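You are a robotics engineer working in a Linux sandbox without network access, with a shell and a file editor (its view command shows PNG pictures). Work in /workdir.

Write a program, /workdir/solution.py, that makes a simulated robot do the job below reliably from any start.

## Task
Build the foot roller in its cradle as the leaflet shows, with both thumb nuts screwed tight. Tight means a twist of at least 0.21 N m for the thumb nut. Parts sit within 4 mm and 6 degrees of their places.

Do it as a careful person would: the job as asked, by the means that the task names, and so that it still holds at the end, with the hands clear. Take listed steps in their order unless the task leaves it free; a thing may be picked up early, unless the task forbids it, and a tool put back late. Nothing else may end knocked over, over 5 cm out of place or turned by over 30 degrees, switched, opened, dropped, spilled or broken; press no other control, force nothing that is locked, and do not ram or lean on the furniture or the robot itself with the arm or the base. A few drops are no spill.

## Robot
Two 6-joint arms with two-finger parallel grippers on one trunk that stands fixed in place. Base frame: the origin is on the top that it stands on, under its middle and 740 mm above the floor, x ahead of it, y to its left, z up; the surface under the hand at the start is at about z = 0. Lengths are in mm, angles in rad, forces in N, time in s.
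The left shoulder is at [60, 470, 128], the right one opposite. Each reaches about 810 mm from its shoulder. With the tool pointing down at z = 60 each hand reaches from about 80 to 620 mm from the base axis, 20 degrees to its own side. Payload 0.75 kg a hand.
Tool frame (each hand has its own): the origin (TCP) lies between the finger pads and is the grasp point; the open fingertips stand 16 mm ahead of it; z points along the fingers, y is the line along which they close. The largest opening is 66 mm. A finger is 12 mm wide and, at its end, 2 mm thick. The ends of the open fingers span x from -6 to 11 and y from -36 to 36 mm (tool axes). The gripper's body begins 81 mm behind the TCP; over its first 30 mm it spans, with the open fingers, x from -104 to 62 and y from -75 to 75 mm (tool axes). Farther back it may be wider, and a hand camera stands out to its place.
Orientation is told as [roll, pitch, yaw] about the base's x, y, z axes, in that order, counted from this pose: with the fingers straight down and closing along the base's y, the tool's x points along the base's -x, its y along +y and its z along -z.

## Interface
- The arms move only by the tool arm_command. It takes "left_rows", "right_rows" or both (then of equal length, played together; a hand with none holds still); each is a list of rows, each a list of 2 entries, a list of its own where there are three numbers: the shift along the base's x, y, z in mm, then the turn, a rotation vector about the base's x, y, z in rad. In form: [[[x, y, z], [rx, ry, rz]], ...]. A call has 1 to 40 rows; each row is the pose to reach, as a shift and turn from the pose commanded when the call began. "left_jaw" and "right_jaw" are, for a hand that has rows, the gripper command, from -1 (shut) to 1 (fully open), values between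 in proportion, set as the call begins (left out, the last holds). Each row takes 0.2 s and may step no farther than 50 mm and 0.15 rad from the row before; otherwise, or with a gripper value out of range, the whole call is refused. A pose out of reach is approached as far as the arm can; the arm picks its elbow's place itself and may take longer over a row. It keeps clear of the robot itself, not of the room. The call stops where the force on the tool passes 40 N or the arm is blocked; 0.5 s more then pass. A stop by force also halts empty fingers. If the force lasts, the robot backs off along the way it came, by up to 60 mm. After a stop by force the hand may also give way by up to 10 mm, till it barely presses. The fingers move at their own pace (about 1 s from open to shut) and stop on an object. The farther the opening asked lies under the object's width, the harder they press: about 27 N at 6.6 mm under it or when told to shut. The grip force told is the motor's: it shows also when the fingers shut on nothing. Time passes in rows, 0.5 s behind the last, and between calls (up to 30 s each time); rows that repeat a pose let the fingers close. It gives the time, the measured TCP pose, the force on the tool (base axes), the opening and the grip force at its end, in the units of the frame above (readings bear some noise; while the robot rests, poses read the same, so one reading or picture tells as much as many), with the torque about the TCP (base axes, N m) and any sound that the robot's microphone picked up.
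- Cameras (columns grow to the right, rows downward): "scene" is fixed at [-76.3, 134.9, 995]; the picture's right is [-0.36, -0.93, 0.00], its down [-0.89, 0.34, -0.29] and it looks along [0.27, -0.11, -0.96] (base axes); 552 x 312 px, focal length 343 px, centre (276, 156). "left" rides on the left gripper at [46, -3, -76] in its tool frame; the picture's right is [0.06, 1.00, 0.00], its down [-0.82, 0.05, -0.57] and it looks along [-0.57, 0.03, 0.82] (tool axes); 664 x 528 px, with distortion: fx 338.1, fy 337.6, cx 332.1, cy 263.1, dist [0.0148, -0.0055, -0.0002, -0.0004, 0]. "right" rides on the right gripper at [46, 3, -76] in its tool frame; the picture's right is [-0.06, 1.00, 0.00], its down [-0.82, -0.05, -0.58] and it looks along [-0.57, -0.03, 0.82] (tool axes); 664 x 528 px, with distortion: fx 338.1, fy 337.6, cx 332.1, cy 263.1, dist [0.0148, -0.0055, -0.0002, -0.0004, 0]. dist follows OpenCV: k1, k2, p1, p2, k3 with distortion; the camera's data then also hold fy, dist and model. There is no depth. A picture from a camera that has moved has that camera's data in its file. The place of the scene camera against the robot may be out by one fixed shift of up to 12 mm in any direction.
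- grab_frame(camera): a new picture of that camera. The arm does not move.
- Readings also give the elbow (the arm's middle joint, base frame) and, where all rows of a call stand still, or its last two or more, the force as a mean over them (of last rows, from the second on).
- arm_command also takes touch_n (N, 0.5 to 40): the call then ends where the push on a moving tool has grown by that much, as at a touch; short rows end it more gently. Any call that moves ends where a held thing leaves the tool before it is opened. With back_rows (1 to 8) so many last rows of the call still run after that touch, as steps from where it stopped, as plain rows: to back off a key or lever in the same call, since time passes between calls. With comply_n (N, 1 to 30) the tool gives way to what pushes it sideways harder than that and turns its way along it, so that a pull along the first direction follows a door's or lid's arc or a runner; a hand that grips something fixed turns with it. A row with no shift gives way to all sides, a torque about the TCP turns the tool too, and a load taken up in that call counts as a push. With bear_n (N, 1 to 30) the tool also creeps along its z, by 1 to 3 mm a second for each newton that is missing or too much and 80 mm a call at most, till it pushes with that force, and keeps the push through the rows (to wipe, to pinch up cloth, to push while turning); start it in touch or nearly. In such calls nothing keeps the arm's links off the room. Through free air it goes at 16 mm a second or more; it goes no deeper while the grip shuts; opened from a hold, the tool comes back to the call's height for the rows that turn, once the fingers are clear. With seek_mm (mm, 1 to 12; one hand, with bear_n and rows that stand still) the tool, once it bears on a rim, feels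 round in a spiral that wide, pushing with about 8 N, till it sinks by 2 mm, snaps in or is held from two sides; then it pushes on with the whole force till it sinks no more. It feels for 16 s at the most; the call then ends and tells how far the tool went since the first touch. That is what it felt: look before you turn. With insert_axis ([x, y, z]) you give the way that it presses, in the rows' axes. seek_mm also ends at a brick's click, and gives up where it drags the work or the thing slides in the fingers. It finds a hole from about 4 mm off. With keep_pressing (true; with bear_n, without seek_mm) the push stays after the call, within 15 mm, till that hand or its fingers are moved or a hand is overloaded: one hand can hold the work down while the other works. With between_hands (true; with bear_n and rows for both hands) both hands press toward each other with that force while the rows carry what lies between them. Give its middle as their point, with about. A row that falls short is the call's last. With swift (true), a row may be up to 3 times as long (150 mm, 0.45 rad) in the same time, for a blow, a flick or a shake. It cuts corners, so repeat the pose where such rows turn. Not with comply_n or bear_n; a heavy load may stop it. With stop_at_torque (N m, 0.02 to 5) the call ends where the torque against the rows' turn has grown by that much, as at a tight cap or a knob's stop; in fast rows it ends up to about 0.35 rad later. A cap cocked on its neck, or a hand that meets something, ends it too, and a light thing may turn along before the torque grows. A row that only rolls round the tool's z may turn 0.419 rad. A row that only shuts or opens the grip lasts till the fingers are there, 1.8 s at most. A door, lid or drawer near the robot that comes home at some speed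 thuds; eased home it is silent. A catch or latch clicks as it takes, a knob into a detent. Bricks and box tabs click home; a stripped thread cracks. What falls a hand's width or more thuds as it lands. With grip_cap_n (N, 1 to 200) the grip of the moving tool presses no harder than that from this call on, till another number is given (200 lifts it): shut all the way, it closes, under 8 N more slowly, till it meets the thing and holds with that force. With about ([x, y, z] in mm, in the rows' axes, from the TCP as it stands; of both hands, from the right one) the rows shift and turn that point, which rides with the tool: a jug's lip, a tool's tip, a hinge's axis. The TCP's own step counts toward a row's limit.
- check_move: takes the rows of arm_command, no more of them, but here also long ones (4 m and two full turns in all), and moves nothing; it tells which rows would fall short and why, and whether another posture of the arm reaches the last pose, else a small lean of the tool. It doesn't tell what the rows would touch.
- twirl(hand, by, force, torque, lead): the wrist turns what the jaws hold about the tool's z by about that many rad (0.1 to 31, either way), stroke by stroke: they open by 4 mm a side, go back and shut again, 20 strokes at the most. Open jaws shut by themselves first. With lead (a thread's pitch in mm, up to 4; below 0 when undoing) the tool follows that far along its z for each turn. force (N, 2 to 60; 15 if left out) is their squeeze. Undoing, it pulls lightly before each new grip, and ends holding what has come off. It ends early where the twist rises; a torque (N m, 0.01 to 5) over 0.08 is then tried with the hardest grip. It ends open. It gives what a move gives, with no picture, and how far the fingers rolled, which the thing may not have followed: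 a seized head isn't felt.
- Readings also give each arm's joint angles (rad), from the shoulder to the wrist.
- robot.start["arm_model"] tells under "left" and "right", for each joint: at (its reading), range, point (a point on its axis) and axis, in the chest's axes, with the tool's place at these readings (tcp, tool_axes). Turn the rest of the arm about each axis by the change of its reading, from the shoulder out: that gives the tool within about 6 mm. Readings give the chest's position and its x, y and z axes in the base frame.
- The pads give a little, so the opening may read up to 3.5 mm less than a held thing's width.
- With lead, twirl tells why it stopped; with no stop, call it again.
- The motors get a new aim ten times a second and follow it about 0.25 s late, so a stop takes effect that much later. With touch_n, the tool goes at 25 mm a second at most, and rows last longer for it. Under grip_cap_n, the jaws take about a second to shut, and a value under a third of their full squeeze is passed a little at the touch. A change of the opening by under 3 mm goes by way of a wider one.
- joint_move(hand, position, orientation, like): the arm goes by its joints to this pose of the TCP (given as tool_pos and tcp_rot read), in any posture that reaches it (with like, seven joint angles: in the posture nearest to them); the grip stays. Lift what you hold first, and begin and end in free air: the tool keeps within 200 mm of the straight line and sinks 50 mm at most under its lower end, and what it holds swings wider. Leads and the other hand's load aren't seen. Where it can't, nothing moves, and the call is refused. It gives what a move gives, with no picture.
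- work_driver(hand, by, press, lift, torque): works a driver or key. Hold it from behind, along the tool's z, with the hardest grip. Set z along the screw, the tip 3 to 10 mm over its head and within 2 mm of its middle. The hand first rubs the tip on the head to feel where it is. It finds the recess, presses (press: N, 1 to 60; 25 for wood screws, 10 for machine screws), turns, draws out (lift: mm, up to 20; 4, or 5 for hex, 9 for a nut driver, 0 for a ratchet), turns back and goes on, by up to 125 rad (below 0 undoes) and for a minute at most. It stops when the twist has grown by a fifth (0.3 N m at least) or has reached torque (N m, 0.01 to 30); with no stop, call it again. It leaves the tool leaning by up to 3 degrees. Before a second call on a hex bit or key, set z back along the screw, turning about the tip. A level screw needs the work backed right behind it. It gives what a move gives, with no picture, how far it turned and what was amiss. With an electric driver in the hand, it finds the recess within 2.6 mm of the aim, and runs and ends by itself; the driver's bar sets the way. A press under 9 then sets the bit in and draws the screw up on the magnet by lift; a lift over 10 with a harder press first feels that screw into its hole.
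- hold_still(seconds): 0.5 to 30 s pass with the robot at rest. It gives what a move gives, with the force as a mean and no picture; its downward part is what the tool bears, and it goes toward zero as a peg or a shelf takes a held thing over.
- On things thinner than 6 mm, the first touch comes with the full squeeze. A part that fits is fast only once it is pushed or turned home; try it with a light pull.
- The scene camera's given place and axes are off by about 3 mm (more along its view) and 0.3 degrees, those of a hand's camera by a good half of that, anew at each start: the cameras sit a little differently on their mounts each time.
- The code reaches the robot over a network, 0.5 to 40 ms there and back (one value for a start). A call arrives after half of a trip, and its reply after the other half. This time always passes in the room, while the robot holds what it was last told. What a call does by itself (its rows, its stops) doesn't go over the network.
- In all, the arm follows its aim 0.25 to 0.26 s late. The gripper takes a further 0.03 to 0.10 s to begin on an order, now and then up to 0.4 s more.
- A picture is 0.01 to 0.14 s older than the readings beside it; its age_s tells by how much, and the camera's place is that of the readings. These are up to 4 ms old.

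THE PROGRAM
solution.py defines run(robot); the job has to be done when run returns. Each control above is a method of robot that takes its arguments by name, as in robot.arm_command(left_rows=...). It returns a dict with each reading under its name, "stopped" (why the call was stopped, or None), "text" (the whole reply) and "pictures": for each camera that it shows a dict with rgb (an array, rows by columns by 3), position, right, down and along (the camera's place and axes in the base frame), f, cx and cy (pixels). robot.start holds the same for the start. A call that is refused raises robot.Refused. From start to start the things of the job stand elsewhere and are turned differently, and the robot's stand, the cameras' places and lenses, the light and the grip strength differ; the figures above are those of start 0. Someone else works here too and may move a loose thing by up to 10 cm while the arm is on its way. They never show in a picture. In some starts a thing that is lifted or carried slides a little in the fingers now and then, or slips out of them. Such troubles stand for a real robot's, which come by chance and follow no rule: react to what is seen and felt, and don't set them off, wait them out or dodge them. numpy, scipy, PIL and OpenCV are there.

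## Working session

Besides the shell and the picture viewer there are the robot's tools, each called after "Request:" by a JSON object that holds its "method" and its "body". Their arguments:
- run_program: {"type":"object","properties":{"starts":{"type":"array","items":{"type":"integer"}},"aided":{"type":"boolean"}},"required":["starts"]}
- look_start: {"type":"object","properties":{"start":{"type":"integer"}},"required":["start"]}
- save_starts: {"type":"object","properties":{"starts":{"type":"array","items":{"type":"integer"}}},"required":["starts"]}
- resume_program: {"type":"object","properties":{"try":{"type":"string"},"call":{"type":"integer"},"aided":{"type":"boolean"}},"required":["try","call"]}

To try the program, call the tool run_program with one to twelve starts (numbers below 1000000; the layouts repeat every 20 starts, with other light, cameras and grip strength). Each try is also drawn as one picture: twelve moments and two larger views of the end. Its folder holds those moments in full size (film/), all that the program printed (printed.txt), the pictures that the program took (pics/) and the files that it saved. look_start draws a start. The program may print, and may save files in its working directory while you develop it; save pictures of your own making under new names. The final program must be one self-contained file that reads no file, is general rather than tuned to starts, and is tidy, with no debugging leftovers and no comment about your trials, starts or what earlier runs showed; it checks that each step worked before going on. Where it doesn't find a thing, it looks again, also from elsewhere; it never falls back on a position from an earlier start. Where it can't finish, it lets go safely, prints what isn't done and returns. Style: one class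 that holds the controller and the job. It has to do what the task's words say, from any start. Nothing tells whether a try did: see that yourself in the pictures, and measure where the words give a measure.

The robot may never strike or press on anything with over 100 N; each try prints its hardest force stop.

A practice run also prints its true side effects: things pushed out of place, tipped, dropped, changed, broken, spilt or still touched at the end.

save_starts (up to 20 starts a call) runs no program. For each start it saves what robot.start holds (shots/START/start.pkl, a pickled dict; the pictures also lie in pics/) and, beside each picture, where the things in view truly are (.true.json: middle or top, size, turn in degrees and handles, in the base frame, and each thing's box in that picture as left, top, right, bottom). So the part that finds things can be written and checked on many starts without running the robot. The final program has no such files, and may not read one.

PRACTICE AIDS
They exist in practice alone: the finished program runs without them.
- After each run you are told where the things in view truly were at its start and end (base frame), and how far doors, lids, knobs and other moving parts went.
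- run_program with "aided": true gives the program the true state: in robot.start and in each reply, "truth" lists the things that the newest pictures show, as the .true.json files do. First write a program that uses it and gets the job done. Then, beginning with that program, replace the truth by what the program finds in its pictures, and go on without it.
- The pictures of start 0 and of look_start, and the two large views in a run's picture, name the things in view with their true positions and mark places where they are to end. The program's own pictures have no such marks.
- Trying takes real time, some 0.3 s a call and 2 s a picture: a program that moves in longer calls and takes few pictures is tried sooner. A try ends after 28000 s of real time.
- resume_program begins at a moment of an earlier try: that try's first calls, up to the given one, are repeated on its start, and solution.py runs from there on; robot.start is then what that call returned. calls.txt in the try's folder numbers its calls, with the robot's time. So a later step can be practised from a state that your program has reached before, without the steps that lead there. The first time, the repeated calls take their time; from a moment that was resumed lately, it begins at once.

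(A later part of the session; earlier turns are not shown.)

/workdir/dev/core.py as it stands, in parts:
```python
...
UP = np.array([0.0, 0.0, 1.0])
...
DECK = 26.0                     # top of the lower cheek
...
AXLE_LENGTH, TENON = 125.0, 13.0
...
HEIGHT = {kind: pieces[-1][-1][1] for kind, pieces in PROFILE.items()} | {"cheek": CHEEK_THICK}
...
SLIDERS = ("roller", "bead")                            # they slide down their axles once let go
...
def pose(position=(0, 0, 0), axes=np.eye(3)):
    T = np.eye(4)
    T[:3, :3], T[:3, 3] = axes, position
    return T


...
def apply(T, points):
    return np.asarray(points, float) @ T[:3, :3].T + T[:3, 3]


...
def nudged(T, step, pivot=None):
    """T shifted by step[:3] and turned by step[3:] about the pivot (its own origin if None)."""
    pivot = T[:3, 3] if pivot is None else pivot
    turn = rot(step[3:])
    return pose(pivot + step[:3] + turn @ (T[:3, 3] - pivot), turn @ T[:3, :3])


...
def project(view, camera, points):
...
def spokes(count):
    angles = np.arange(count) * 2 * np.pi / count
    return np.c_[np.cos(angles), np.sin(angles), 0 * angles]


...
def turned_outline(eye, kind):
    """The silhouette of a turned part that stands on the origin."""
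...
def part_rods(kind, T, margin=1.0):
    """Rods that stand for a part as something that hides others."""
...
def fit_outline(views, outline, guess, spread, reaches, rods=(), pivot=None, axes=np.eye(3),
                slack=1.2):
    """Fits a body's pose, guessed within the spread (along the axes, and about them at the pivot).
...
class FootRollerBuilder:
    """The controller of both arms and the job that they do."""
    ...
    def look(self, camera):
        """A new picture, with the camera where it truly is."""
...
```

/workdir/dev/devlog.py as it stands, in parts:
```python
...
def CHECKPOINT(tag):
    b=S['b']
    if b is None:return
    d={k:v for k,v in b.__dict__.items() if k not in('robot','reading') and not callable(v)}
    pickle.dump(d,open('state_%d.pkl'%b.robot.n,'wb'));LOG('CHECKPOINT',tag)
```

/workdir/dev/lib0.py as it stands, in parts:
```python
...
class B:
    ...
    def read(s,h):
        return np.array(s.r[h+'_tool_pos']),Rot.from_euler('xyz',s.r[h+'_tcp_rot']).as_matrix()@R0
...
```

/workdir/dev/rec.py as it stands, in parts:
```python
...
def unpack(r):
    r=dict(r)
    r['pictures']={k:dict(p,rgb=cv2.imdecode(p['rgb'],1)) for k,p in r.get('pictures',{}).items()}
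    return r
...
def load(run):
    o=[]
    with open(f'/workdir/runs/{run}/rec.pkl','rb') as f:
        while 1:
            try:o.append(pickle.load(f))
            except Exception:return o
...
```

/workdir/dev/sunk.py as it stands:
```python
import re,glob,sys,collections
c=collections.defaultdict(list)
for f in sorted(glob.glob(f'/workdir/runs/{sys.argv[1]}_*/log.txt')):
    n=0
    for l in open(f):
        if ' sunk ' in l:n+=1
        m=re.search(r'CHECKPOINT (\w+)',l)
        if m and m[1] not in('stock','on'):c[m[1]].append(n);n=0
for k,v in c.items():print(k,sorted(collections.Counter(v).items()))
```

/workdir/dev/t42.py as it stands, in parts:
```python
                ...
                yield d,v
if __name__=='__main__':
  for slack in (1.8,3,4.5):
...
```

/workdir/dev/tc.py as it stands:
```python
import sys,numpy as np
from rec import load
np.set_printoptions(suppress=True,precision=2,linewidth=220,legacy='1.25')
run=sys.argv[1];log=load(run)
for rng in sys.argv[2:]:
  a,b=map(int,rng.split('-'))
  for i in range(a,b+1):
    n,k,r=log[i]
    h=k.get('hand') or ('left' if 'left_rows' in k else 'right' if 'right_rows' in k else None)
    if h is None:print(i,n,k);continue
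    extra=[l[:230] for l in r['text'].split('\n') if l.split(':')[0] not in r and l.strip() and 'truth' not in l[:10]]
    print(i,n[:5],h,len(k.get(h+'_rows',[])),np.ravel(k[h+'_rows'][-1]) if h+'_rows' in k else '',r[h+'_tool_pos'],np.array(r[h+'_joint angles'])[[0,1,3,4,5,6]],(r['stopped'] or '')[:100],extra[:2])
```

```bash
cd /workdir; for s in 73 91 100; do echo == $s; awk '/CHECKPOINT cheek/{c=1} c' runs/022_start$s/log.txt | grep -v "steer\|check frame\| sight\| held \| grip \|regain\|strays\| stock\|tighten\|stroke False" | sed 's/  */ /g' | cut -c1-165 | head -24; done
```

```text
== 73
[332 447] CHECKPOINT cheek
[332 447] PLAN nut right tilt 0.00 lean 0.00 0.00 False [ 157.95 -107.32] False
[334 451] close nut 52 1.00 [-1.55 -0.49 -0.37] [ 156.39 -107.81 -0.99] ([154.0, -106.0, 11.0], 11.0, 0, [0.0, 21.0])
[336 453] close nut 52 1.00 [-0.56 0.07 -0.03] [ 155.83 -107.74 -1.03] ([154.0, -106.0, 11.0], 11.0, 0, [0.0, 21.0])
[349 470] DROPPED high [-0.98 73.58 37.53]
[351 474] seated? nut [-83.4 0. 142.5] 9 0.17 [-0.47 0.23 -1.13]
[353 475] seated? nut [-83.4 0. 142.5] 6 0.12 [ 0.44 -0.59 1.15]
[355 478] seated? nut [-83.4 0. 142.5] 3 0.06 [ 0.16 -0.21 -0.02]
[357 481] seated? nut [-83.4 0. 142.5] 9 0.17 [ 0.51 0.61 -0.39]
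[364 497] on cheek 0.64 [274. 16.]
[364 497] stray nut 151 0.97 tilt 0 [275.4 16.4 149.78] ([272.0, 18.0, 151.0], 18.0, 0, [140.0, 161.0])
[364 497] PLAN nut right tilt 0.00 lean 0.08 -0.08 False [275.4 16.4] (array([410., -30.]), 0.0)
[367 508] close nut 52 1.00 [-0.46 -0.14 -0.04] [274.94 16.27 139.25] ([272.0, 18.0, 151.0], 18.0, 0, [140.0, 161.0])
[369 509] close nut 50 0.96 [-0.54 -0.14 0.11] [274.4 16.12 139.36] ([272.0, 18.0, 151.0], 18.0, 0, [140.0, 161.0])
[382 524] PLAN nut right tilt 0.00 lean 0.00 0.00 False [410. -30.] False
[384 525] close nut 52 1.00 [ 0.44 -1.83 -0.41] [410.44 -31.83 -0.41] ([409.0, -31.0, 11.0], 0.0, 0, [0.0, 21.0])
[386 527] close nut 52 1.00 [-0.36 0.17 -0.46] [410.07 -31.66 -0.88] ([409.0, -31.0, 11.0], 0.0, 0, [0.0, 21.0])
[402 543] sunk [0. 0.] [-0.37 0.48 -3.83] 0.02 11.90 ([280.0, -53.0, 157.0], 46.0, 0, [146.0, 167.0])
[402 543] CHECKPOINT on stud
[449 656] STOPPED ['stopped in row 29 (right hand): the torque grew by the amount asked; the commanded pose is now the measured one'] [282.41 -56.91 166.16]
[449 656] stroke True -0.20 28.50 [-0.6 -0.7 18.1] 0.0 (44.0, 0, [140.0, 161.0]) 0
[483 686] seated? nut [-83.4 0. 139.5] 47 0.90 [-1.05 0.68 -0.89]
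[483 686] CHECKPOINT nut
[483 686] PLAN nut left tilt 0.00 lean 0.30 0.30 False [204.61 -24.96] (array([140., 0.]), 0.0)
== 91
[377 510] CHECKPOINT cheek
[377 510] PLAN nut right tilt 0.00 lean 0.00 0.00 False [ 264.69 -196.39] False
[379 513] close nut 52 1.00 [ 0.58 -4.25 -0.6 ] [ 265.27 -200.64 -0.52] ([269.0, -198.0, 11.0], 53.0, 0, [0.0, 21.0])
[381 514] close nut 51 0.98 [0.47 0.16 0.06] [ 265.74 -200.48 -0.46] ([269.0, -198.0, 11.0], 53.0, 0, [0.0, 21.0])
[394 532] DROPPED high [-2.67 52.89 26.99]
[396 535] seated? nut [-83.4 0. 142.5] 8 0.15 [-0.14 0.28 -0.45]
[398 537] seated? nut [-83.4 0. 142.5] 13 0.25 [ 0.37 -0.08 1.15]
[400 539] seated? nut [-83.4 0. 142.5] 2 0.04 [ 0.14 -0.43 -0.82]
[402 543] seated? nut [-83.4 0. 142.5] 6 0.12 [ 0.39 0.51 -0.34]
[409 558] on cheek 0.64 [277. -2.]
[409 558] stray nut 152 0.97 tilt 0 [276.66 -1.99 149.77] ([278.0, 0.0, 151.0], 101.0, 0, [140.0, 161.0])
[409 558] PLAN nut right tilt 0.00 lean 0.00 -0.00 False [276.66 -1.99] False
[412 567] close nut 51 0.98 [0.05 0.92 0.19] [276.71 -1.07 139.47] ([278.0, 0.0, 151.0], 101.0, 0, [140.0, 161.0])
[414 569] close nut 50 0.96 [ 0.03 -0.46 0.44] [276.75 -1.53 139.91] ([278.0, 0.0, 151.0], 101.0, 0, [140.0, 161.0])
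[424 580] sunk [0. 0.] [-0.07 0.1 -2.15] 0.01 7.65 ([282.0, -52.0, 159.0], 124.0, 1, [148.0, 169.0])
[424 580] CHECKPOINT on stud
[470 697] STOPPED ['stopped in row 18 (right hand): the torque grew by the amount asked; the commanded pose is now the measured one'] [277.98 -54.51 167.14]
[470 697] stroke True -0.15 28.70 [-2. -1.5 18.6] 0.0 (-72.0, 0, [140.0, 161.0]) 0
[496 719] seated? nut [-83.4 0. 139.5] 47 0.90 [-0.31 0.1 -1.08]
[496 719] CHECKPOINT nut
[496 719] PLAN nut left tilt 0.00 lean 0.30 0.30 False [206.9 137.54] (array([140., 0.]), 0.0)
[499 730] close nut 28 0.67 [ 0.94 2.09 -0.24] [207.84 139.63 -0.58] ([206.0, 139.0, 11.0], 170.0, 0, [0.0, 21.0])
[501 732] close nut 42 1.00 [ 0.2 0.21 -0.86] [208.04 139.83 -1.44] ([206.0, 139.0, 11.0], 170.0, 0, [0.0, 21.0])
[516 750] PLAN nut left tilt 0.00 lean 0.00 0.00 False [140. 0.] False
== 100
[343 456] CHECKPOINT cheek
[343 456] PLAN nut right tilt 0.00 lean 0.00 -0.00 False [ 112.44 -231.08] False
[345 460] close nut 52 1.00 [-1.48 -0.75 -0.42] [ 110.96 -231.83 -0.37] ([104.0, -233.0, 11.0], 43.0, 0, [0.0, 21.0])
[347 462] close nut 52 1.00 [-0.49 0.22 0.1 ] [ 110.47 -231.61 -0.26] ([104.0, -233.0, 11.0], 43.0, 0, [0.0, 21.0])
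[359 479] DROPPED high [ 2.51 14.94 35.74]
[361 482] seated? nut [-83.4 0. 142.5] 9 0.17 [-0.12 0.49 -0.56]
[363 484] seated? nut [-83.4 0. 142.5] 13 0.25 [ 0.33 -0.21 1.25]
[365 486] seated? nut [-83.4 0. 142.5] 3 0.06 [-0.32 0.07 -0.67]
[367 490] seated? nut [-83.4 0. 142.5] 11 0.21 [ 0.23 -0.48 0.33]
[374 505] on cheek 0.70 [292. -35.]
[374 505] stray nut 120 0.96 tilt 0 [291.55 -32.55 150. ] ([286.0, -36.0, 151.0], 53.0, 5, [139.0, 164.0])
[374 505] PLAN nut right tilt 0.00 lean 0.00 0.00 False [291.55 -32.55] False
[377 514] close nut 51 0.98 [-0.46 0.06 0.21] [291.08 -32.49 139.71] ([286.0, -36.0, 151.0], 53.0, 5, [139.0, 164.0])
[379 516] close nut 51 0.98 [-0.56 -0.26 -0.16] [290.53 -32.75 139.54] ([286.0, -36.0, 151.0], 53.0, 5, [139.0, 164.0])
[390 527] sunk [0. 0.] [-1.01 1.66 -4.56] 0.03 5.06 ([281.0, -52.0, 157.0], 78.0, 0, [146.0, 167.0])
[390 527] CHECKPOINT on stud
[441 648] STOPPED ['stopped in row 29 (right hand): the torque grew by the amount asked; the commanded pose is now the measured one'] [285.45 -48.85 165.16]
[441 648] stroke True -0.21 28.70 [-1. 0.7 16.8] 0.0 (75.0, 0, [140.0, 161.0]) 0
[465 671] seated? nut [-83.4 0. 139.5] 49 0.94 [-0.37 -0.08 -1.14]
[465 671] CHECKPOINT nut
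[465 671] PLAN nut right tilt 0.00 lean 0.00 0.00 False [ 238.98 -320.01] (array([140., 0.]), 0.0)
[467 675] close nut 52 1.00 [-2.12 -0.19 -0.31] [ 236.86 -320.21 -0.72] ([231.0, -322.0, 11.0], 63.0, 0, [0.0, 21.0])
[469 677] close nut 52 1.00 [-0.36 0.39 -0.01] [ 236.49 -319.82 -0.73] ([231.0, -322.0, 11.0], 63.0, 0, [0.0, 21.0])
[482 692] PLAN nut left tilt 0.00 lean 0.00 0.00 False [140. 0.] False
```

```bash
cd /workdir; cat > dev/nl.sh <<'E'
#!/bin/bash
# nl.sh run from-regex occurrence lines
awk -v pat="$2" -v k=$3 '$0~pat{c++} c>=k' /workdir/runs/$1/log.txt | grep -v "steer\|check frame\| sight\| held \|regain\|strays\| stock\|tighten\|stroke False" | sed 's/  */ /g;s/\.0\([],]\)/\1/g;s/; the commanded pose is now the measured one//' | cut -c1-160 | head -$4
E
chmod +x dev/nl.sh; for s in 73 91 100; do echo == $s; dev/nl.sh 022_start$s "DROPPED|FALSE" 2 13; done;  for s in 89 94; do echo == $s; dev/nl.sh 022_start$s "DROPPED|FALSE" 1 15; done; echo == 103; dev/nl.sh 022_start103 "DROPPED|FALSE" 2 14
```

```text
== 73
[515 730] FALSE HIT [4.88 1.11 0. ]
[520 734] CHECKPOINT on stud
[532 750] SETBACK RuntimeError('the nut is not on its stud')
[536 756] seated? nut [ 83.4 0. 142.5] 7 0.13 [-0.21 -0.64 -1.27]
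[538 758] seated? nut [ 83.4 0. 142.5] 2 0.04 [0.36 0. 0.47]
[540 761] seated? nut [ 83.4 0. 142.5] 1 0.02 [ 0.06 -0.12 0.6 ]
[542 764] seated? nut [ 83.4 0. 142.5] 8 0.15 [-0.06 0.02 -0.05]
[548 778] on cheek 0.23 [283. -56.]
[548 778] stray nut 55 0.98 tilt 0 [283.5 -53.82 149.91] ([280, -53, 150], 24, 0, [140, 161])
[548 778] PLAN nut right tilt 0.00 lean 0.00 0.00 False [283.5 -53.82] (array([140., 0.]), 0.0)
[551 787] close nut 52 1.00 [-0.77 -0.88 -0.32] [282.74 -54.7 139.09] ([280, -53, 150], 24, 0, [140, 161])
[553 789] close nut 48 0.92 [-0.29 0.05 -0.2 ] [282.45 -54.65 138.9 ] ([280, -53, 150], 24, 0, [140, 161])
[558 793] grip [-1.43 1.49 -0.84] 28.50 33.10
== 91
[529 764] FALSE HIT [-1.69 4.7 0. ]
[537 770] CHECKPOINT on stud
[548 788] SETBACK RuntimeError('the nut is not on its stud')
[552 794] seated? nut [ 83.4 0. 142.5] 11 0.21 [-0.4 -0.33 -1.43]
[554 796] seated? nut [ 83.4 0. 142.5] 11 0.21 [0.64 0.48 0.27]
[556 799] seated? nut [ 83.4 0. 142.5] 2 0.04 [0.19 0.23 0.01]
[558 802] seated? nut [ 83.4 0. 142.5] 7 0.13 [-0.2 0.07 0.05]
[564 816] on cheek 0.23 [274. -56.]
[564 816] stray nut 44 0.94 tilt 0 [277.44 -53.13 149.93] ([280, -53, 150], -90, 0, [140, 161])
[564 816] PLAN nut right tilt 0.00 lean 0.00 -0.00 False [277.44 -53.13] (array([140., 0.]), 0.0)
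[567 825] close nut 52 1.00 [ 0.1 -0.68 -0.08] [277.54 -53.81 139.35] ([280, -53, 150], -90, 0, [140, 161])
[569 827] close nut 49 0.94 [ 0.08 -0.51 0.32] [277.62 -54.32 139.67] ([280, -53, 150], -90, 0, [140, 161])
[572 830] grip [ 0.18 0.92 -3.63] 28.20 33.40
== 100
[559 831] DROPPED near [0.79 2.81 7. ]
[561 835] seated? nut [ 83.4 0. 142.5] 11 0.21 [ 0.09 -0.13 0.31]
[563 836] seated? nut [ 83.4 0. 142.5] 29 0.56 [-0.6 -1.2 -1. ]
[569 846] SETBACK RuntimeError('the nut is not on its stud')
[573 852] seated? nut [ 83.4 0. 142.5] 10 0.19 [ 0.17 -0.48 -0.22]
[575 854] seated? nut [ 83.4 0. 142.5] 24 0.46 [-0.49 -1.1 -1.15]
[577 857] seated? nut [ 83.4 0. 142.5] 8 0.15 [ 0.25 0.22 -0.44]
[579 860] seated? nut [ 83.4 0. 142.5] 11 0.21 [-0.22 -0.5 -0.34]
[579 860] SETBACK LookupError('the frame no longer stands upright in its cradle')
[579 860] SETBACK LookupError('the frame no longer stands upright in its cradle')
== 89
[338 465] DROPPED near [ 2.04 -0.61 7. ]
[340 469] seated? nut [-83.4 0. 142.5] 8 0.15 [ 0.33 -0.73 0.48]
[342 470] seated? nut [-83.4 0. 142.5] 3 0.06 [ 0.17 -0.29 0.46]
[344 473] seated? nut [-83.4 0. 142.5] 9 0.17 [1.14 0.12 3.64]
[346 477] seated? nut [-83.4 0. 142.5] 7 0.13 [0.26 0.46 0.35]
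[353 492] on cheek 0.71 [289. -56.]
[353 492] stray nut 80 0.93 tilt 61 [288.91 -52.73 158.13] ([285, -53, 158], -48, 14, [143, 174])
[353 492] PLAN nut left tilt 1.06 lean 0.73 0.32 False [296.59 -57.75] (array([140., 0.]), 0.0)
[355 499] close nut 25 0.60 [ 0.47 -0.98 -0.01] [297.05 -58.72 153. ] ([285, -53, 158], -48, 14, [143, 174])
[357 500] close nut 19 0.45 [ 0.02 -0.26 -0.07] [297.07 -58.99 152.94] ([285, -53, 158], -48, 14, [143, 174])
[357 500] SETBACK RuntimeError('the nut is not where it was')
[365 515] on cheek 0.71 [289. -56.]
[365 515] stray nut 86 0.96 tilt 61 [288.88 -52.98 158.25] ([285, -53, 158], -48, 14, [143, 174])
[365 515] PLAN nut left tilt 1.06 lean 0.73 0.32 False [296.62 -57.86] (array([140., 0.]), 0.0)
[367 522] close nut 27 0.64 [-0.17 0.06 -0.12] [296.46 -57.79 152.99] ([285, -53, 158], -48, 14, [143, 174])
== 94
[383 546] FALSE HIT [4.99 0.35 0. ]
[395 555] CHECKPOINT on stud
[409 578] SETBACK RuntimeError('the nut is not on its stud')
[413 587] seated? nut [-83.4 0. 142.5] 10 0.19 [-0.04 0.57 -0.13]
[415 589] seated? nut [-83.4 0. 142.5] 9 0.17 [ 0.3 -0.66 1.03]
[417 591] seated? nut [-83.4 0. 142.5] 3 0.06 [ 0.22 -0.28 -0.12]
[419 595] seated? nut [-83.4 0. 142.5] 7 0.13 [ 0.19 0.7 -0.34]
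[426 610] on cheek 0.68 [289. -35.]
[426 610] stray nut 99 0.69 tilt 0 [288.84 -35.43 150.09] ([293, -35, 155], 178, 57, [134, 176])
[426 610] PLAN nut right tilt 0.00 lean 0.00 0.00 False [288.84 -35.43] False
[429 619] close nut 30 0.58 [0.28 1.28 0.01] [289.12 -34.15 139.6 ] ([293, -35, 155], 178, 57, [134, 176])
[431 621] close nut 20 0.38 [0.47 0.45 0.09] [289.59 -33.69 139.69] ([293, -35, 155], 178, 57, [134, 176])
[431 621] SETBACK RuntimeError('the nut is not where it was')
[440 639] on cheek 0.69 [289. -35.]
[440 639] stray nut 95 0.67 tilt 0 [288.6 -35.47 150.05] ([293, -35, 155], 178, 57, [134, 176])
== 103
[507 750] FALSE HIT [-4.16 -2.77 0. ]
[511 753] CHECKPOINT on stud
[525 774] SETBACK RuntimeError('the nut is not on its stud')
[529 783] seated? nut [ 83.4 0. 142.5] 6 0.12 [-0.47 -0.55 -1.77]
[531 785] seated? nut [ 83.4 0. 142.5] 10 0.19 [ 0.78 -0.75 0.82]
[533 788] seated? nut [ 83.4 0. 142.5] 11 0.21 [-0.67 -0.03 -1.08]
[535 791] seated? nut [ 83.4 0. 142.5] 18 0.35 [ 0.1 2.12 -0.1 ]
[541 804] on cheek 0.63 [166. -2.]
[541 804] stray nut 126 0.88 tilt 52 [168.64 -3.6 154.55] ([172, -4, 155], 157, 52, [133, 176])
[541 804] PLAN nut right tilt 0.90 lean 0.65 0.34 False [176.58 -1.46] (array([290., 0.]), 0.0)
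[543 812] close nut 20 0.48 [-3.85 -2.26 -0.17] [172.73 -3.72 150.86] ([172, -4, 155], 157, 52, [133, 176])
[543 812] SETBACK RuntimeError('the nut is not where it was')
[549 825] on cheek 0.63 [166. -2.]
[549 825] stray nut 129 0.90 tilt 53 [168.59 -3.58 154.98] ([172, -4, 155], 157, 52, [133, 176])
```

```bash
cd /workdir/dev; for r in 017_start41 017_start46 020_start56 020_start67 020_start68 022_start85; do echo -n "$r: "; awk '/PLAN/{c=($4=="cheek")} c && / sunk /' ../runs/$r/log.txt | sed 's/  */ /g' | cut -d']' -f3 | tr '\n' ';' | cut -c1-400; echo; done; python sunk.py 020; python sunk.py 022
cat > u6.py <<'E'
# collect the check views after sliders
import glob,pickle,re
from core import *
from rec import *
out=[]
for d in sorted(glob.glob('/workdir/runs/02[02]*/rec.pkl')):
    run=d.split('/')[3];log=load(run);txt=open(d[:-7]+'log.txt').read()
    for m in re.finditer(r'\[(\d+) \d+\] CHECKPOINT (roller|bead)',txt):
        n=int(m[1]);name,k,r=log[n];assert name=='grab_frame'
        out.append(dict(run=run,n=n,start=log[0][2]|{'pictures':{}},state=pickle.load(open(d[:-7]+f'state_{n}.pkl','rb'))|{'sightings':[]},reading=[r for _,_,r in log[:n+1] if 'left_tool_pos' in r][-1]|{'pictures':{}},r=r,hand=k['camera']))
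pickle.dump(out,open('checks.pkl','wb'));print(len(out))
E
python u6.py; echo; awk '/DROPPED/{c++} c>=2' ../runs/022_start100/log.txt | head -8 | cut -c1-150; python tc.py 022_start100 564-572 | cut -c1-190; python - <<'E'
from rec import *
log=load('022_start100')
for n in (563,573):print([(t['name'],t['centre'],t['tilt']) for t in log[n][2]['truth'] if t['name'] in('thumb nut','roller frame')])
print([log[n][2].get('left_opening') for n in range(564,573)])
ims=[unpack(log[n][2])['pictures']['left']['rgb'][:330,100:600,::-1] for n in (561,563,573)]
cv2.imwrite('/workdir/pics/h.png',np.hstack(ims))
E
```

```text
017_start41:  [ 0.39 0.87 -5.7 ; [0.04 0.08 1.29; [-0.41 0.55 -4.98;

017_start46:  [ 0.07 -0.36 -8.27; [ 0.22 -0.99 -2.17; [-0.13 -1.13 -7.98;

020_start56:  [-0.51 0.34 -4.4 ; [-0.4 0.77 -7.21;

020_start67:  [-0.95 0.24 -5.01; [ 0.1 1.22 -5.86;

020_start68:  [ 0.9 0.4 -8.9; [-0.52 -0.42 -4.29;

022_start85:  [-0.08 -0.26 -4.47; [ 0.84 -0.13 2.71; [-0.27 -0.34 -6.81;

axle [(1, 36)]
roller [(2, 42), (3, 3), (4, 3)]
bead [(2, 32), (3, 3), (6, 1)]
cheek [(2, 9), (3, 2), (6, 1)]
nut [(2, 21), (3, 1), (4, 1), (10, 1)]
axle [(1, 36)]
roller [(2, 47), (3, 1)]
bead [(2, 23), (3, 9), (6, 2), (11, 1)]
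cheek [(2, 8), (3, 3)]
nut [(0, 6), (1, 8)]
167

[559 831] DROPPED near [0.79 2.81 7.  ]
[559 831] SETBACK RuntimeError('the held thing left the tool')
[561 835] check frame 35 0.28
[561 835] seated? nut [ 83.4   0.  142.5] 11 0.21 [ 0.09 -0.13  0.31]
[563 836] check frame 34 0.27
[563 836] seated? nut [ 83.4   0.  142.5] 29 0.56 [-0.6 -1.2 -1. ]
[565 842] steer 0 [-0.87  0.42] turn -0.0 z 5.70
[569 846] SETBACK RuntimeError('the nut is not on its stud')
564 arm_c left 15 [-16.74  -5.05 -19.3    0.02  -0.04  -1.65] [280.7, 110.8, 193.2] [ 1.02  0.21  1.41  0.    1.52 -0.51]  []
565 arm_c left 5 [ -0.8   -0.93 -21.92  -0.    -0.    -0.01] [279.8, 110.4, 175.2] [ 1.02  0.21  1.47  0.    1.45 -0.51]  []
566 arm_c left 1 [  0.67  -1.11 -10.63   0.02   0.01  -0.  ] [280.1, 110.1, 169.1] [ 1.02  0.23  1.48  0.    1.45 -0.51]  []
567 arm_c left 1 [0.   0.   0.36 0.   0.   0.  ] [280.1, 110.0, 168.0] [ 1.02  0.23  1.48  0.    1.44 -0.51]  []
568 grab_frame {'camera': 'left'}
569 arm_c left 3 [0. 0. 0. 0. 0. 0.] [279.1, 110.6, 165.9] [ 1.02  0.23  1.48  0.    1.45 -0.52]  []
570 arm_c left 3 [0. 0. 0. 0. 0. 0.] [279.0, 110.4, 165.8] [ 1.02  0.23  1.48  0.    1.45 -0.52]  []
571 arm_c left 3 [ 0.84  0.5  29.32 -0.01 -0.01  0.  ] [278.8, 112.1, 183.7] [ 1.02  0.23  1.42  0.    1.52 -0.52]  []
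572 arm_c left 15 [ 0.85  4.95 16.54 -0.21 -0.17  1.65] [280.7, 114.6, 207.6] [ 1.12  0.14  1.49 -0.23  1.44  1.26]  []
[('thumb nut', [220.0, -25.0, 37.0], 90), ('thumb nut', [278.0, 133.0, 56.0], 54), ('roller frame', [285.0, 63.0, 37.0], 90)]
[('thumb nut', [220.0, -25.0, 37.0], 90), ('thumb nut', [278.0, 133.0, 56.0], 54), ('roller frame', [285.0, 63.0, 37.0], 90)]
[52.0, 52.0, 52.0, 52.0, None, 0.0, 14.0, 14.0, 65.8]
```

View /workdir/pics/h.png

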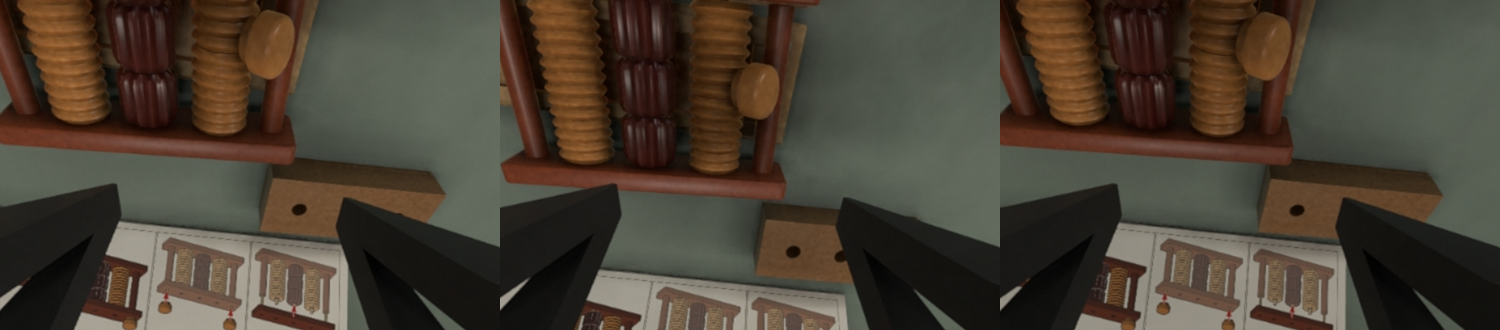

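```bash
cd /workdir/dev; python - <<'E'
from rec import *
log=load('022_start100')
for n in range(553,561):
    name,k,r=log[n];print(n,name,k.get('left_jaw'),r.get('left_tool_pos'),r.get('left_opening'),[l[:80] for l in r['text'].split('\n') if 'ound' in l or 'heard' in l],[(t['centre'],t['tilt']) for t in r.get('truth',[]) if t['name'] in('roller frame',)])
E
grep -h -B2 "CHECKPOINT" ../runs/02[02]_*/log.txt | grep "check frame" | awk '{print $6}' | sort -n | head -8 | tr '\n' ' '
cat > u7.py <<'E'
import pickle,sys
from core import *
from rec import unpack
np.set_printoptions(suppress=True,precision=1,linewidth=220,legacy='1.25')
def cases():
  for d in pickle.load(open('checks.pkl','rb')):
    class R: start=d['start'];grab_frame=lambda camera:unpack(d['r'])
    b=FootRollerBuilder(R);b.__dict__.update(d['state']);b.reading=d['reading']
    yield d,b,b.look(d['hand'])
def tip(b,view,frame,x):
    foot = frame @ pose((x, 0, DECK - TENON))
    rods = sum((part_rods(p.kind, frame @ pose(p.place)) for p in b.built if p.kind in SLIDERS), [])
    top=max(p.place[2]+HEIGHT[p.kind] for p in b.built if p.kind in SLIDERS and p.place[0]==x)
    def outline(eye):
        e=turned_outline(eye,'axle');return e[e[:,0,2]>top-DECK+TENON+2]
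    pivot=apply(foot,TENON*UP)
    fits=[fit_outline([view],outline,nudged(foot,np.r_[0,0,0,lean],pivot),(.2,.2,.2,.02,.02,.001),(5,4,3),rods,pivot) for lean in [np.zeros(3),*(.033*spokes(6))]]
    f=max(fits,key=lambda f:f.share)
    return f,apply(inv(foot)@f.pose,AXLE_LENGTH*UP)[:2],outline,rods,fits[0].share
if __name__=='__main__':
  tiles=[];E=[]
  for d,b,v in cases():
    fr=fit_outline([v],b.assembly_outline,b.frame,(1.5,1.5,.5,.003,.003,.005),(6,4,3)).pose
    part=b.built[-1];x=part.place[0];f,off,outline,rods,s0=tip(b,v,fr,x)
    T=d['r']['truth'];c=min([(280,30),(330,-20),(180,-70),(230,-20)],key=lambda p:norm(b.frame[:2,3]-p))
    A=[t for t in T if t['name']=='axle' and abs(t['centre'][1]-c[1]-x)<10]
    tr=np.array([A[0]['centre'][1]-c[1]-x,c[0]-A[0]['centre'][0]])*112/50 if A else np.full(2,np.nan)
    E.append([part.kind=='bead',part.place[2],*off,*tr,A[0]['tilt'] if A else -1,f.count,f.share,s0])
    im=np.ascontiguousarray((v.light**(1/2.2)*255).astype(np.uint8)[...,::-1]);im=cv2.resize(im,None,fx=2,fy=2,interpolation=cv2.INTER_CUBIC)
    e=outline(apply(inv(f.pose),v.camera[:3,3]))
    for p in project(v,v.camera,apply(f.pose,e[:,0])):cv2.circle(im,tuple(int(round(x)) for x in p*2+.5),1,(0,255,0),-1)
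    p=project(v,v.camera,apply(f.pose,116*UP))*2;t=cv2.getRectSubPix(im,(110,120),tuple(map(float,p)));cv2.putText(t,'%.1f %d %d'%(norm(off),E[-1][6],f.share*100),(2,12),0,.42,(255,255,255));tiles.append(t)
  E=np.array(E);pickle.dump((E,tiles),open('tips.pkl','wb'))
  for key in sorted(set(map(tuple,E[:,:2]))):
    e=E[(E[:,:2]==key).all(1)];print(key,len(e),'share',np.sort(e[:,8]*100)[:4],'count',e[:,7].min(),'err sd',np.nanstd(e[:,2:4]-e[:,4:6],0))
    for tl in (0,1,2,3):print('   tilt',tl,np.sort(norm(e[e[:,6]==tl,2:4],axis=1))[-9:])
  idx=np.argsort(-norm(E[:,2:4],axis=1))[:48]
  cv2.imwrite('/workdir/pics/h.png',np.vstack([np.hstack([tiles[i] for i in idx[r*12:r*12+12]]) for r in range(4)]))
E
echo; python u7.py
```

```text
553 arm_command None [278.3, 79.5, 180.0] 28.9 [] [([285.0, 63.0, 37.0], 90)]
554 grab_frame None None None [] [([285.0, 63.0, 37.0], 90)]
555 arm_command None [278.6, 108.3, 183.9] 28.9 [] [([285.0, 63.0, 37.0], 90)]
556 arm_command None [278.8, 111.7, 176.9] 28.9 [] [([285.0, 63.0, 37.0], 90)]
557 arm_command 0.33333333333333326 [279.1, 112.2, 177.0] 43.8 ['heard: thud'] [([285.0, 63.0, 37.0], 90)]
558 arm_command None [278.4, 113.3, 193.9] 43.8 [] [([285.0, 63.0, 37.0], 90)]
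559 arm_command -1.0 [278.9, 112.7, 194.0] 0.3 [] [([285.0, 63.0, 37.0], 90)]
560 arm_command 1.0 [281.5, 113.0, 206.6] 66.1 [] [([285.0, 63.0, 37.0], 90)]
0.44 0.44 0.45 0.46 0.46 0.46 0.47 0.49 
(0.0, 26.0) 48 share [63.8 65.5 65.5 67.2] count 37.0 err sd [1.  0.8]
   tilt 0 [0.5 0.5 0.6 0.6 0.6 0.7 0.8 0.9 1.5]
   tilt 1 [0.5 0.5 0.8 1.  1.1 1.2 1.2 1.4 1.6]
   tilt 2 []
   tilt 3 []
(0.0, 75.2) 48 share [66.7 66.7 66.7 68.4] count 12.0 err sd [1.4 1.3]
   tilt 0 [3.2 3.2 3.5 3.6 3.6 3.7 3.8 4.2 4.3]
   tilt 1 [3.9 4.  4.1 4.1 4.2 4.2 4.3 4.4 4.9]
   tilt 2 [3.8 5.  5.3]
   tilt 3 []
(1.0, 26.0) 24 share [75.  76.6 78.1 78.1] count 48.0 err sd [1. 1.]
   tilt 0 [0.3 0.3 0.3 0.3 0.3 0.4 0.6 0.8 1.3]
   tilt 1 [0.4 0.6 0.8 1.  1.1 1.8]
   tilt 2 []
   tilt 3 [5.2]
(1.0, 58.8) 24 share [68. 68. 68. 68.] count 34.0 err sd [1.4 1.2]
   tilt 0 [0.4 0.5 0.6 0.7 1.2 1.3]
   tilt 1 [0.5 0.7 0.9 1.  1.7 1.9 2.1 2.5 2.6]
   tilt 2 [2.5 3.1 3.3 4.  4.3]
   tilt 3 [2.7 5.8]
(1.0, 91.6) 23 share [72.2 72.2 73.7 77.8] count 13.0 err sd [0.9 1.2]
   tilt 0 [0.4 0.6 0.7 1.  2.1 3.3]
   tilt 1 [2.1 2.3 2.3 2.5 2.7 2.9 3.5 4.3 4.3]
   tilt 2 [2.7 2.8]
   tilt 3 []
```

View /workdir/pics/h.png

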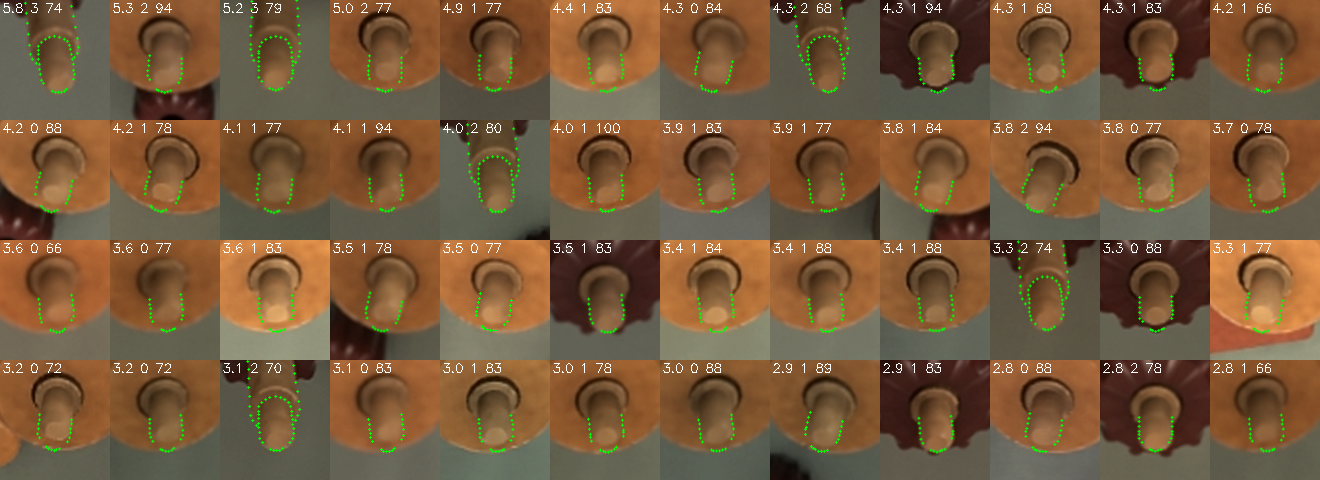

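```bash
cd /workdir && ls && ls dev && wc -l dev/src/*.py dev/final.py dev/final021.py && cmp solution.py dev/final021.py && echo same
```

```text
dev
pics
runs
shots
solution.py
start0
__pycache__
beadcol.pkl
build.sh
cache_11.pkl
cache_15.pkl
cache_17.pkl
cache_18.pkl
cache_2.pkl
cache_3.pkl
cache_4.pkl
cache_9.pkl
cal.pkl
checks.pkl
core.py
core016.py
core017.py
core018.py
core019.py
core020.py
core021.py
core022.py
devlog.py
drop.py
drop2.py
e1.py
e10.py
e2.py
e3.py
ed.py
final.py
final018.py
final020.py
final021.py
held_016_start4.pkl
held_017_start40.pkl
held_017_start41.pkl
held_017_start42.pkl
held_017_start43.pkl
held_017_start44.pkl
held_017_start46.pkl
held_017_start47.pkl
held_017_start48.pkl
held_017_start49.pkl
held_017_start50.pkl
held_017_start51.pkl
j.py
j2.py
k0.py
lib0.py
m.py
mk.sh
mont.py
nl.sh
nuts.py
nuts2.py
nuts3.py
rec.py
res.py
shares.py
sol_dev.py
src
src_013
src_016
src_017b
src_018
src_020
src_021
sunk.py
t1.py
t10.py
t11.py
t12.py
t13.py
t14.py
t15.py
t16.py
t17.py
t18.py
t19.py
t2.py
t20.py
t21.py
t3.py
t30.py
t30lib.py
t31.py
t32.py
t33.py
t4.py
t40.py
t41.py
t42.py
t43.py
t44.py
t45.py
t46.py
t47.py
t5.py
t6.py
t7.py
t8.py
t9.py
tc.py
tips.pkl
tj.py
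tr.py
tw.py
u0.py
u1.py
u2.py
u3.py
u4.py
u5.py
u6.py
u7.py
v0.py
   239 dev/src/a_base.py
   379 dev/src/b_vision.py
   191 dev/src/c_room.py
   264 dev/src/d_ctrl.py
   302 dev/src/e_find.py
   290 dev/src/f_handle.py
   330 dev/src/g_job.py
  1961 dev/final.py
  1930 dev/final021.py
  5886 total
same
```

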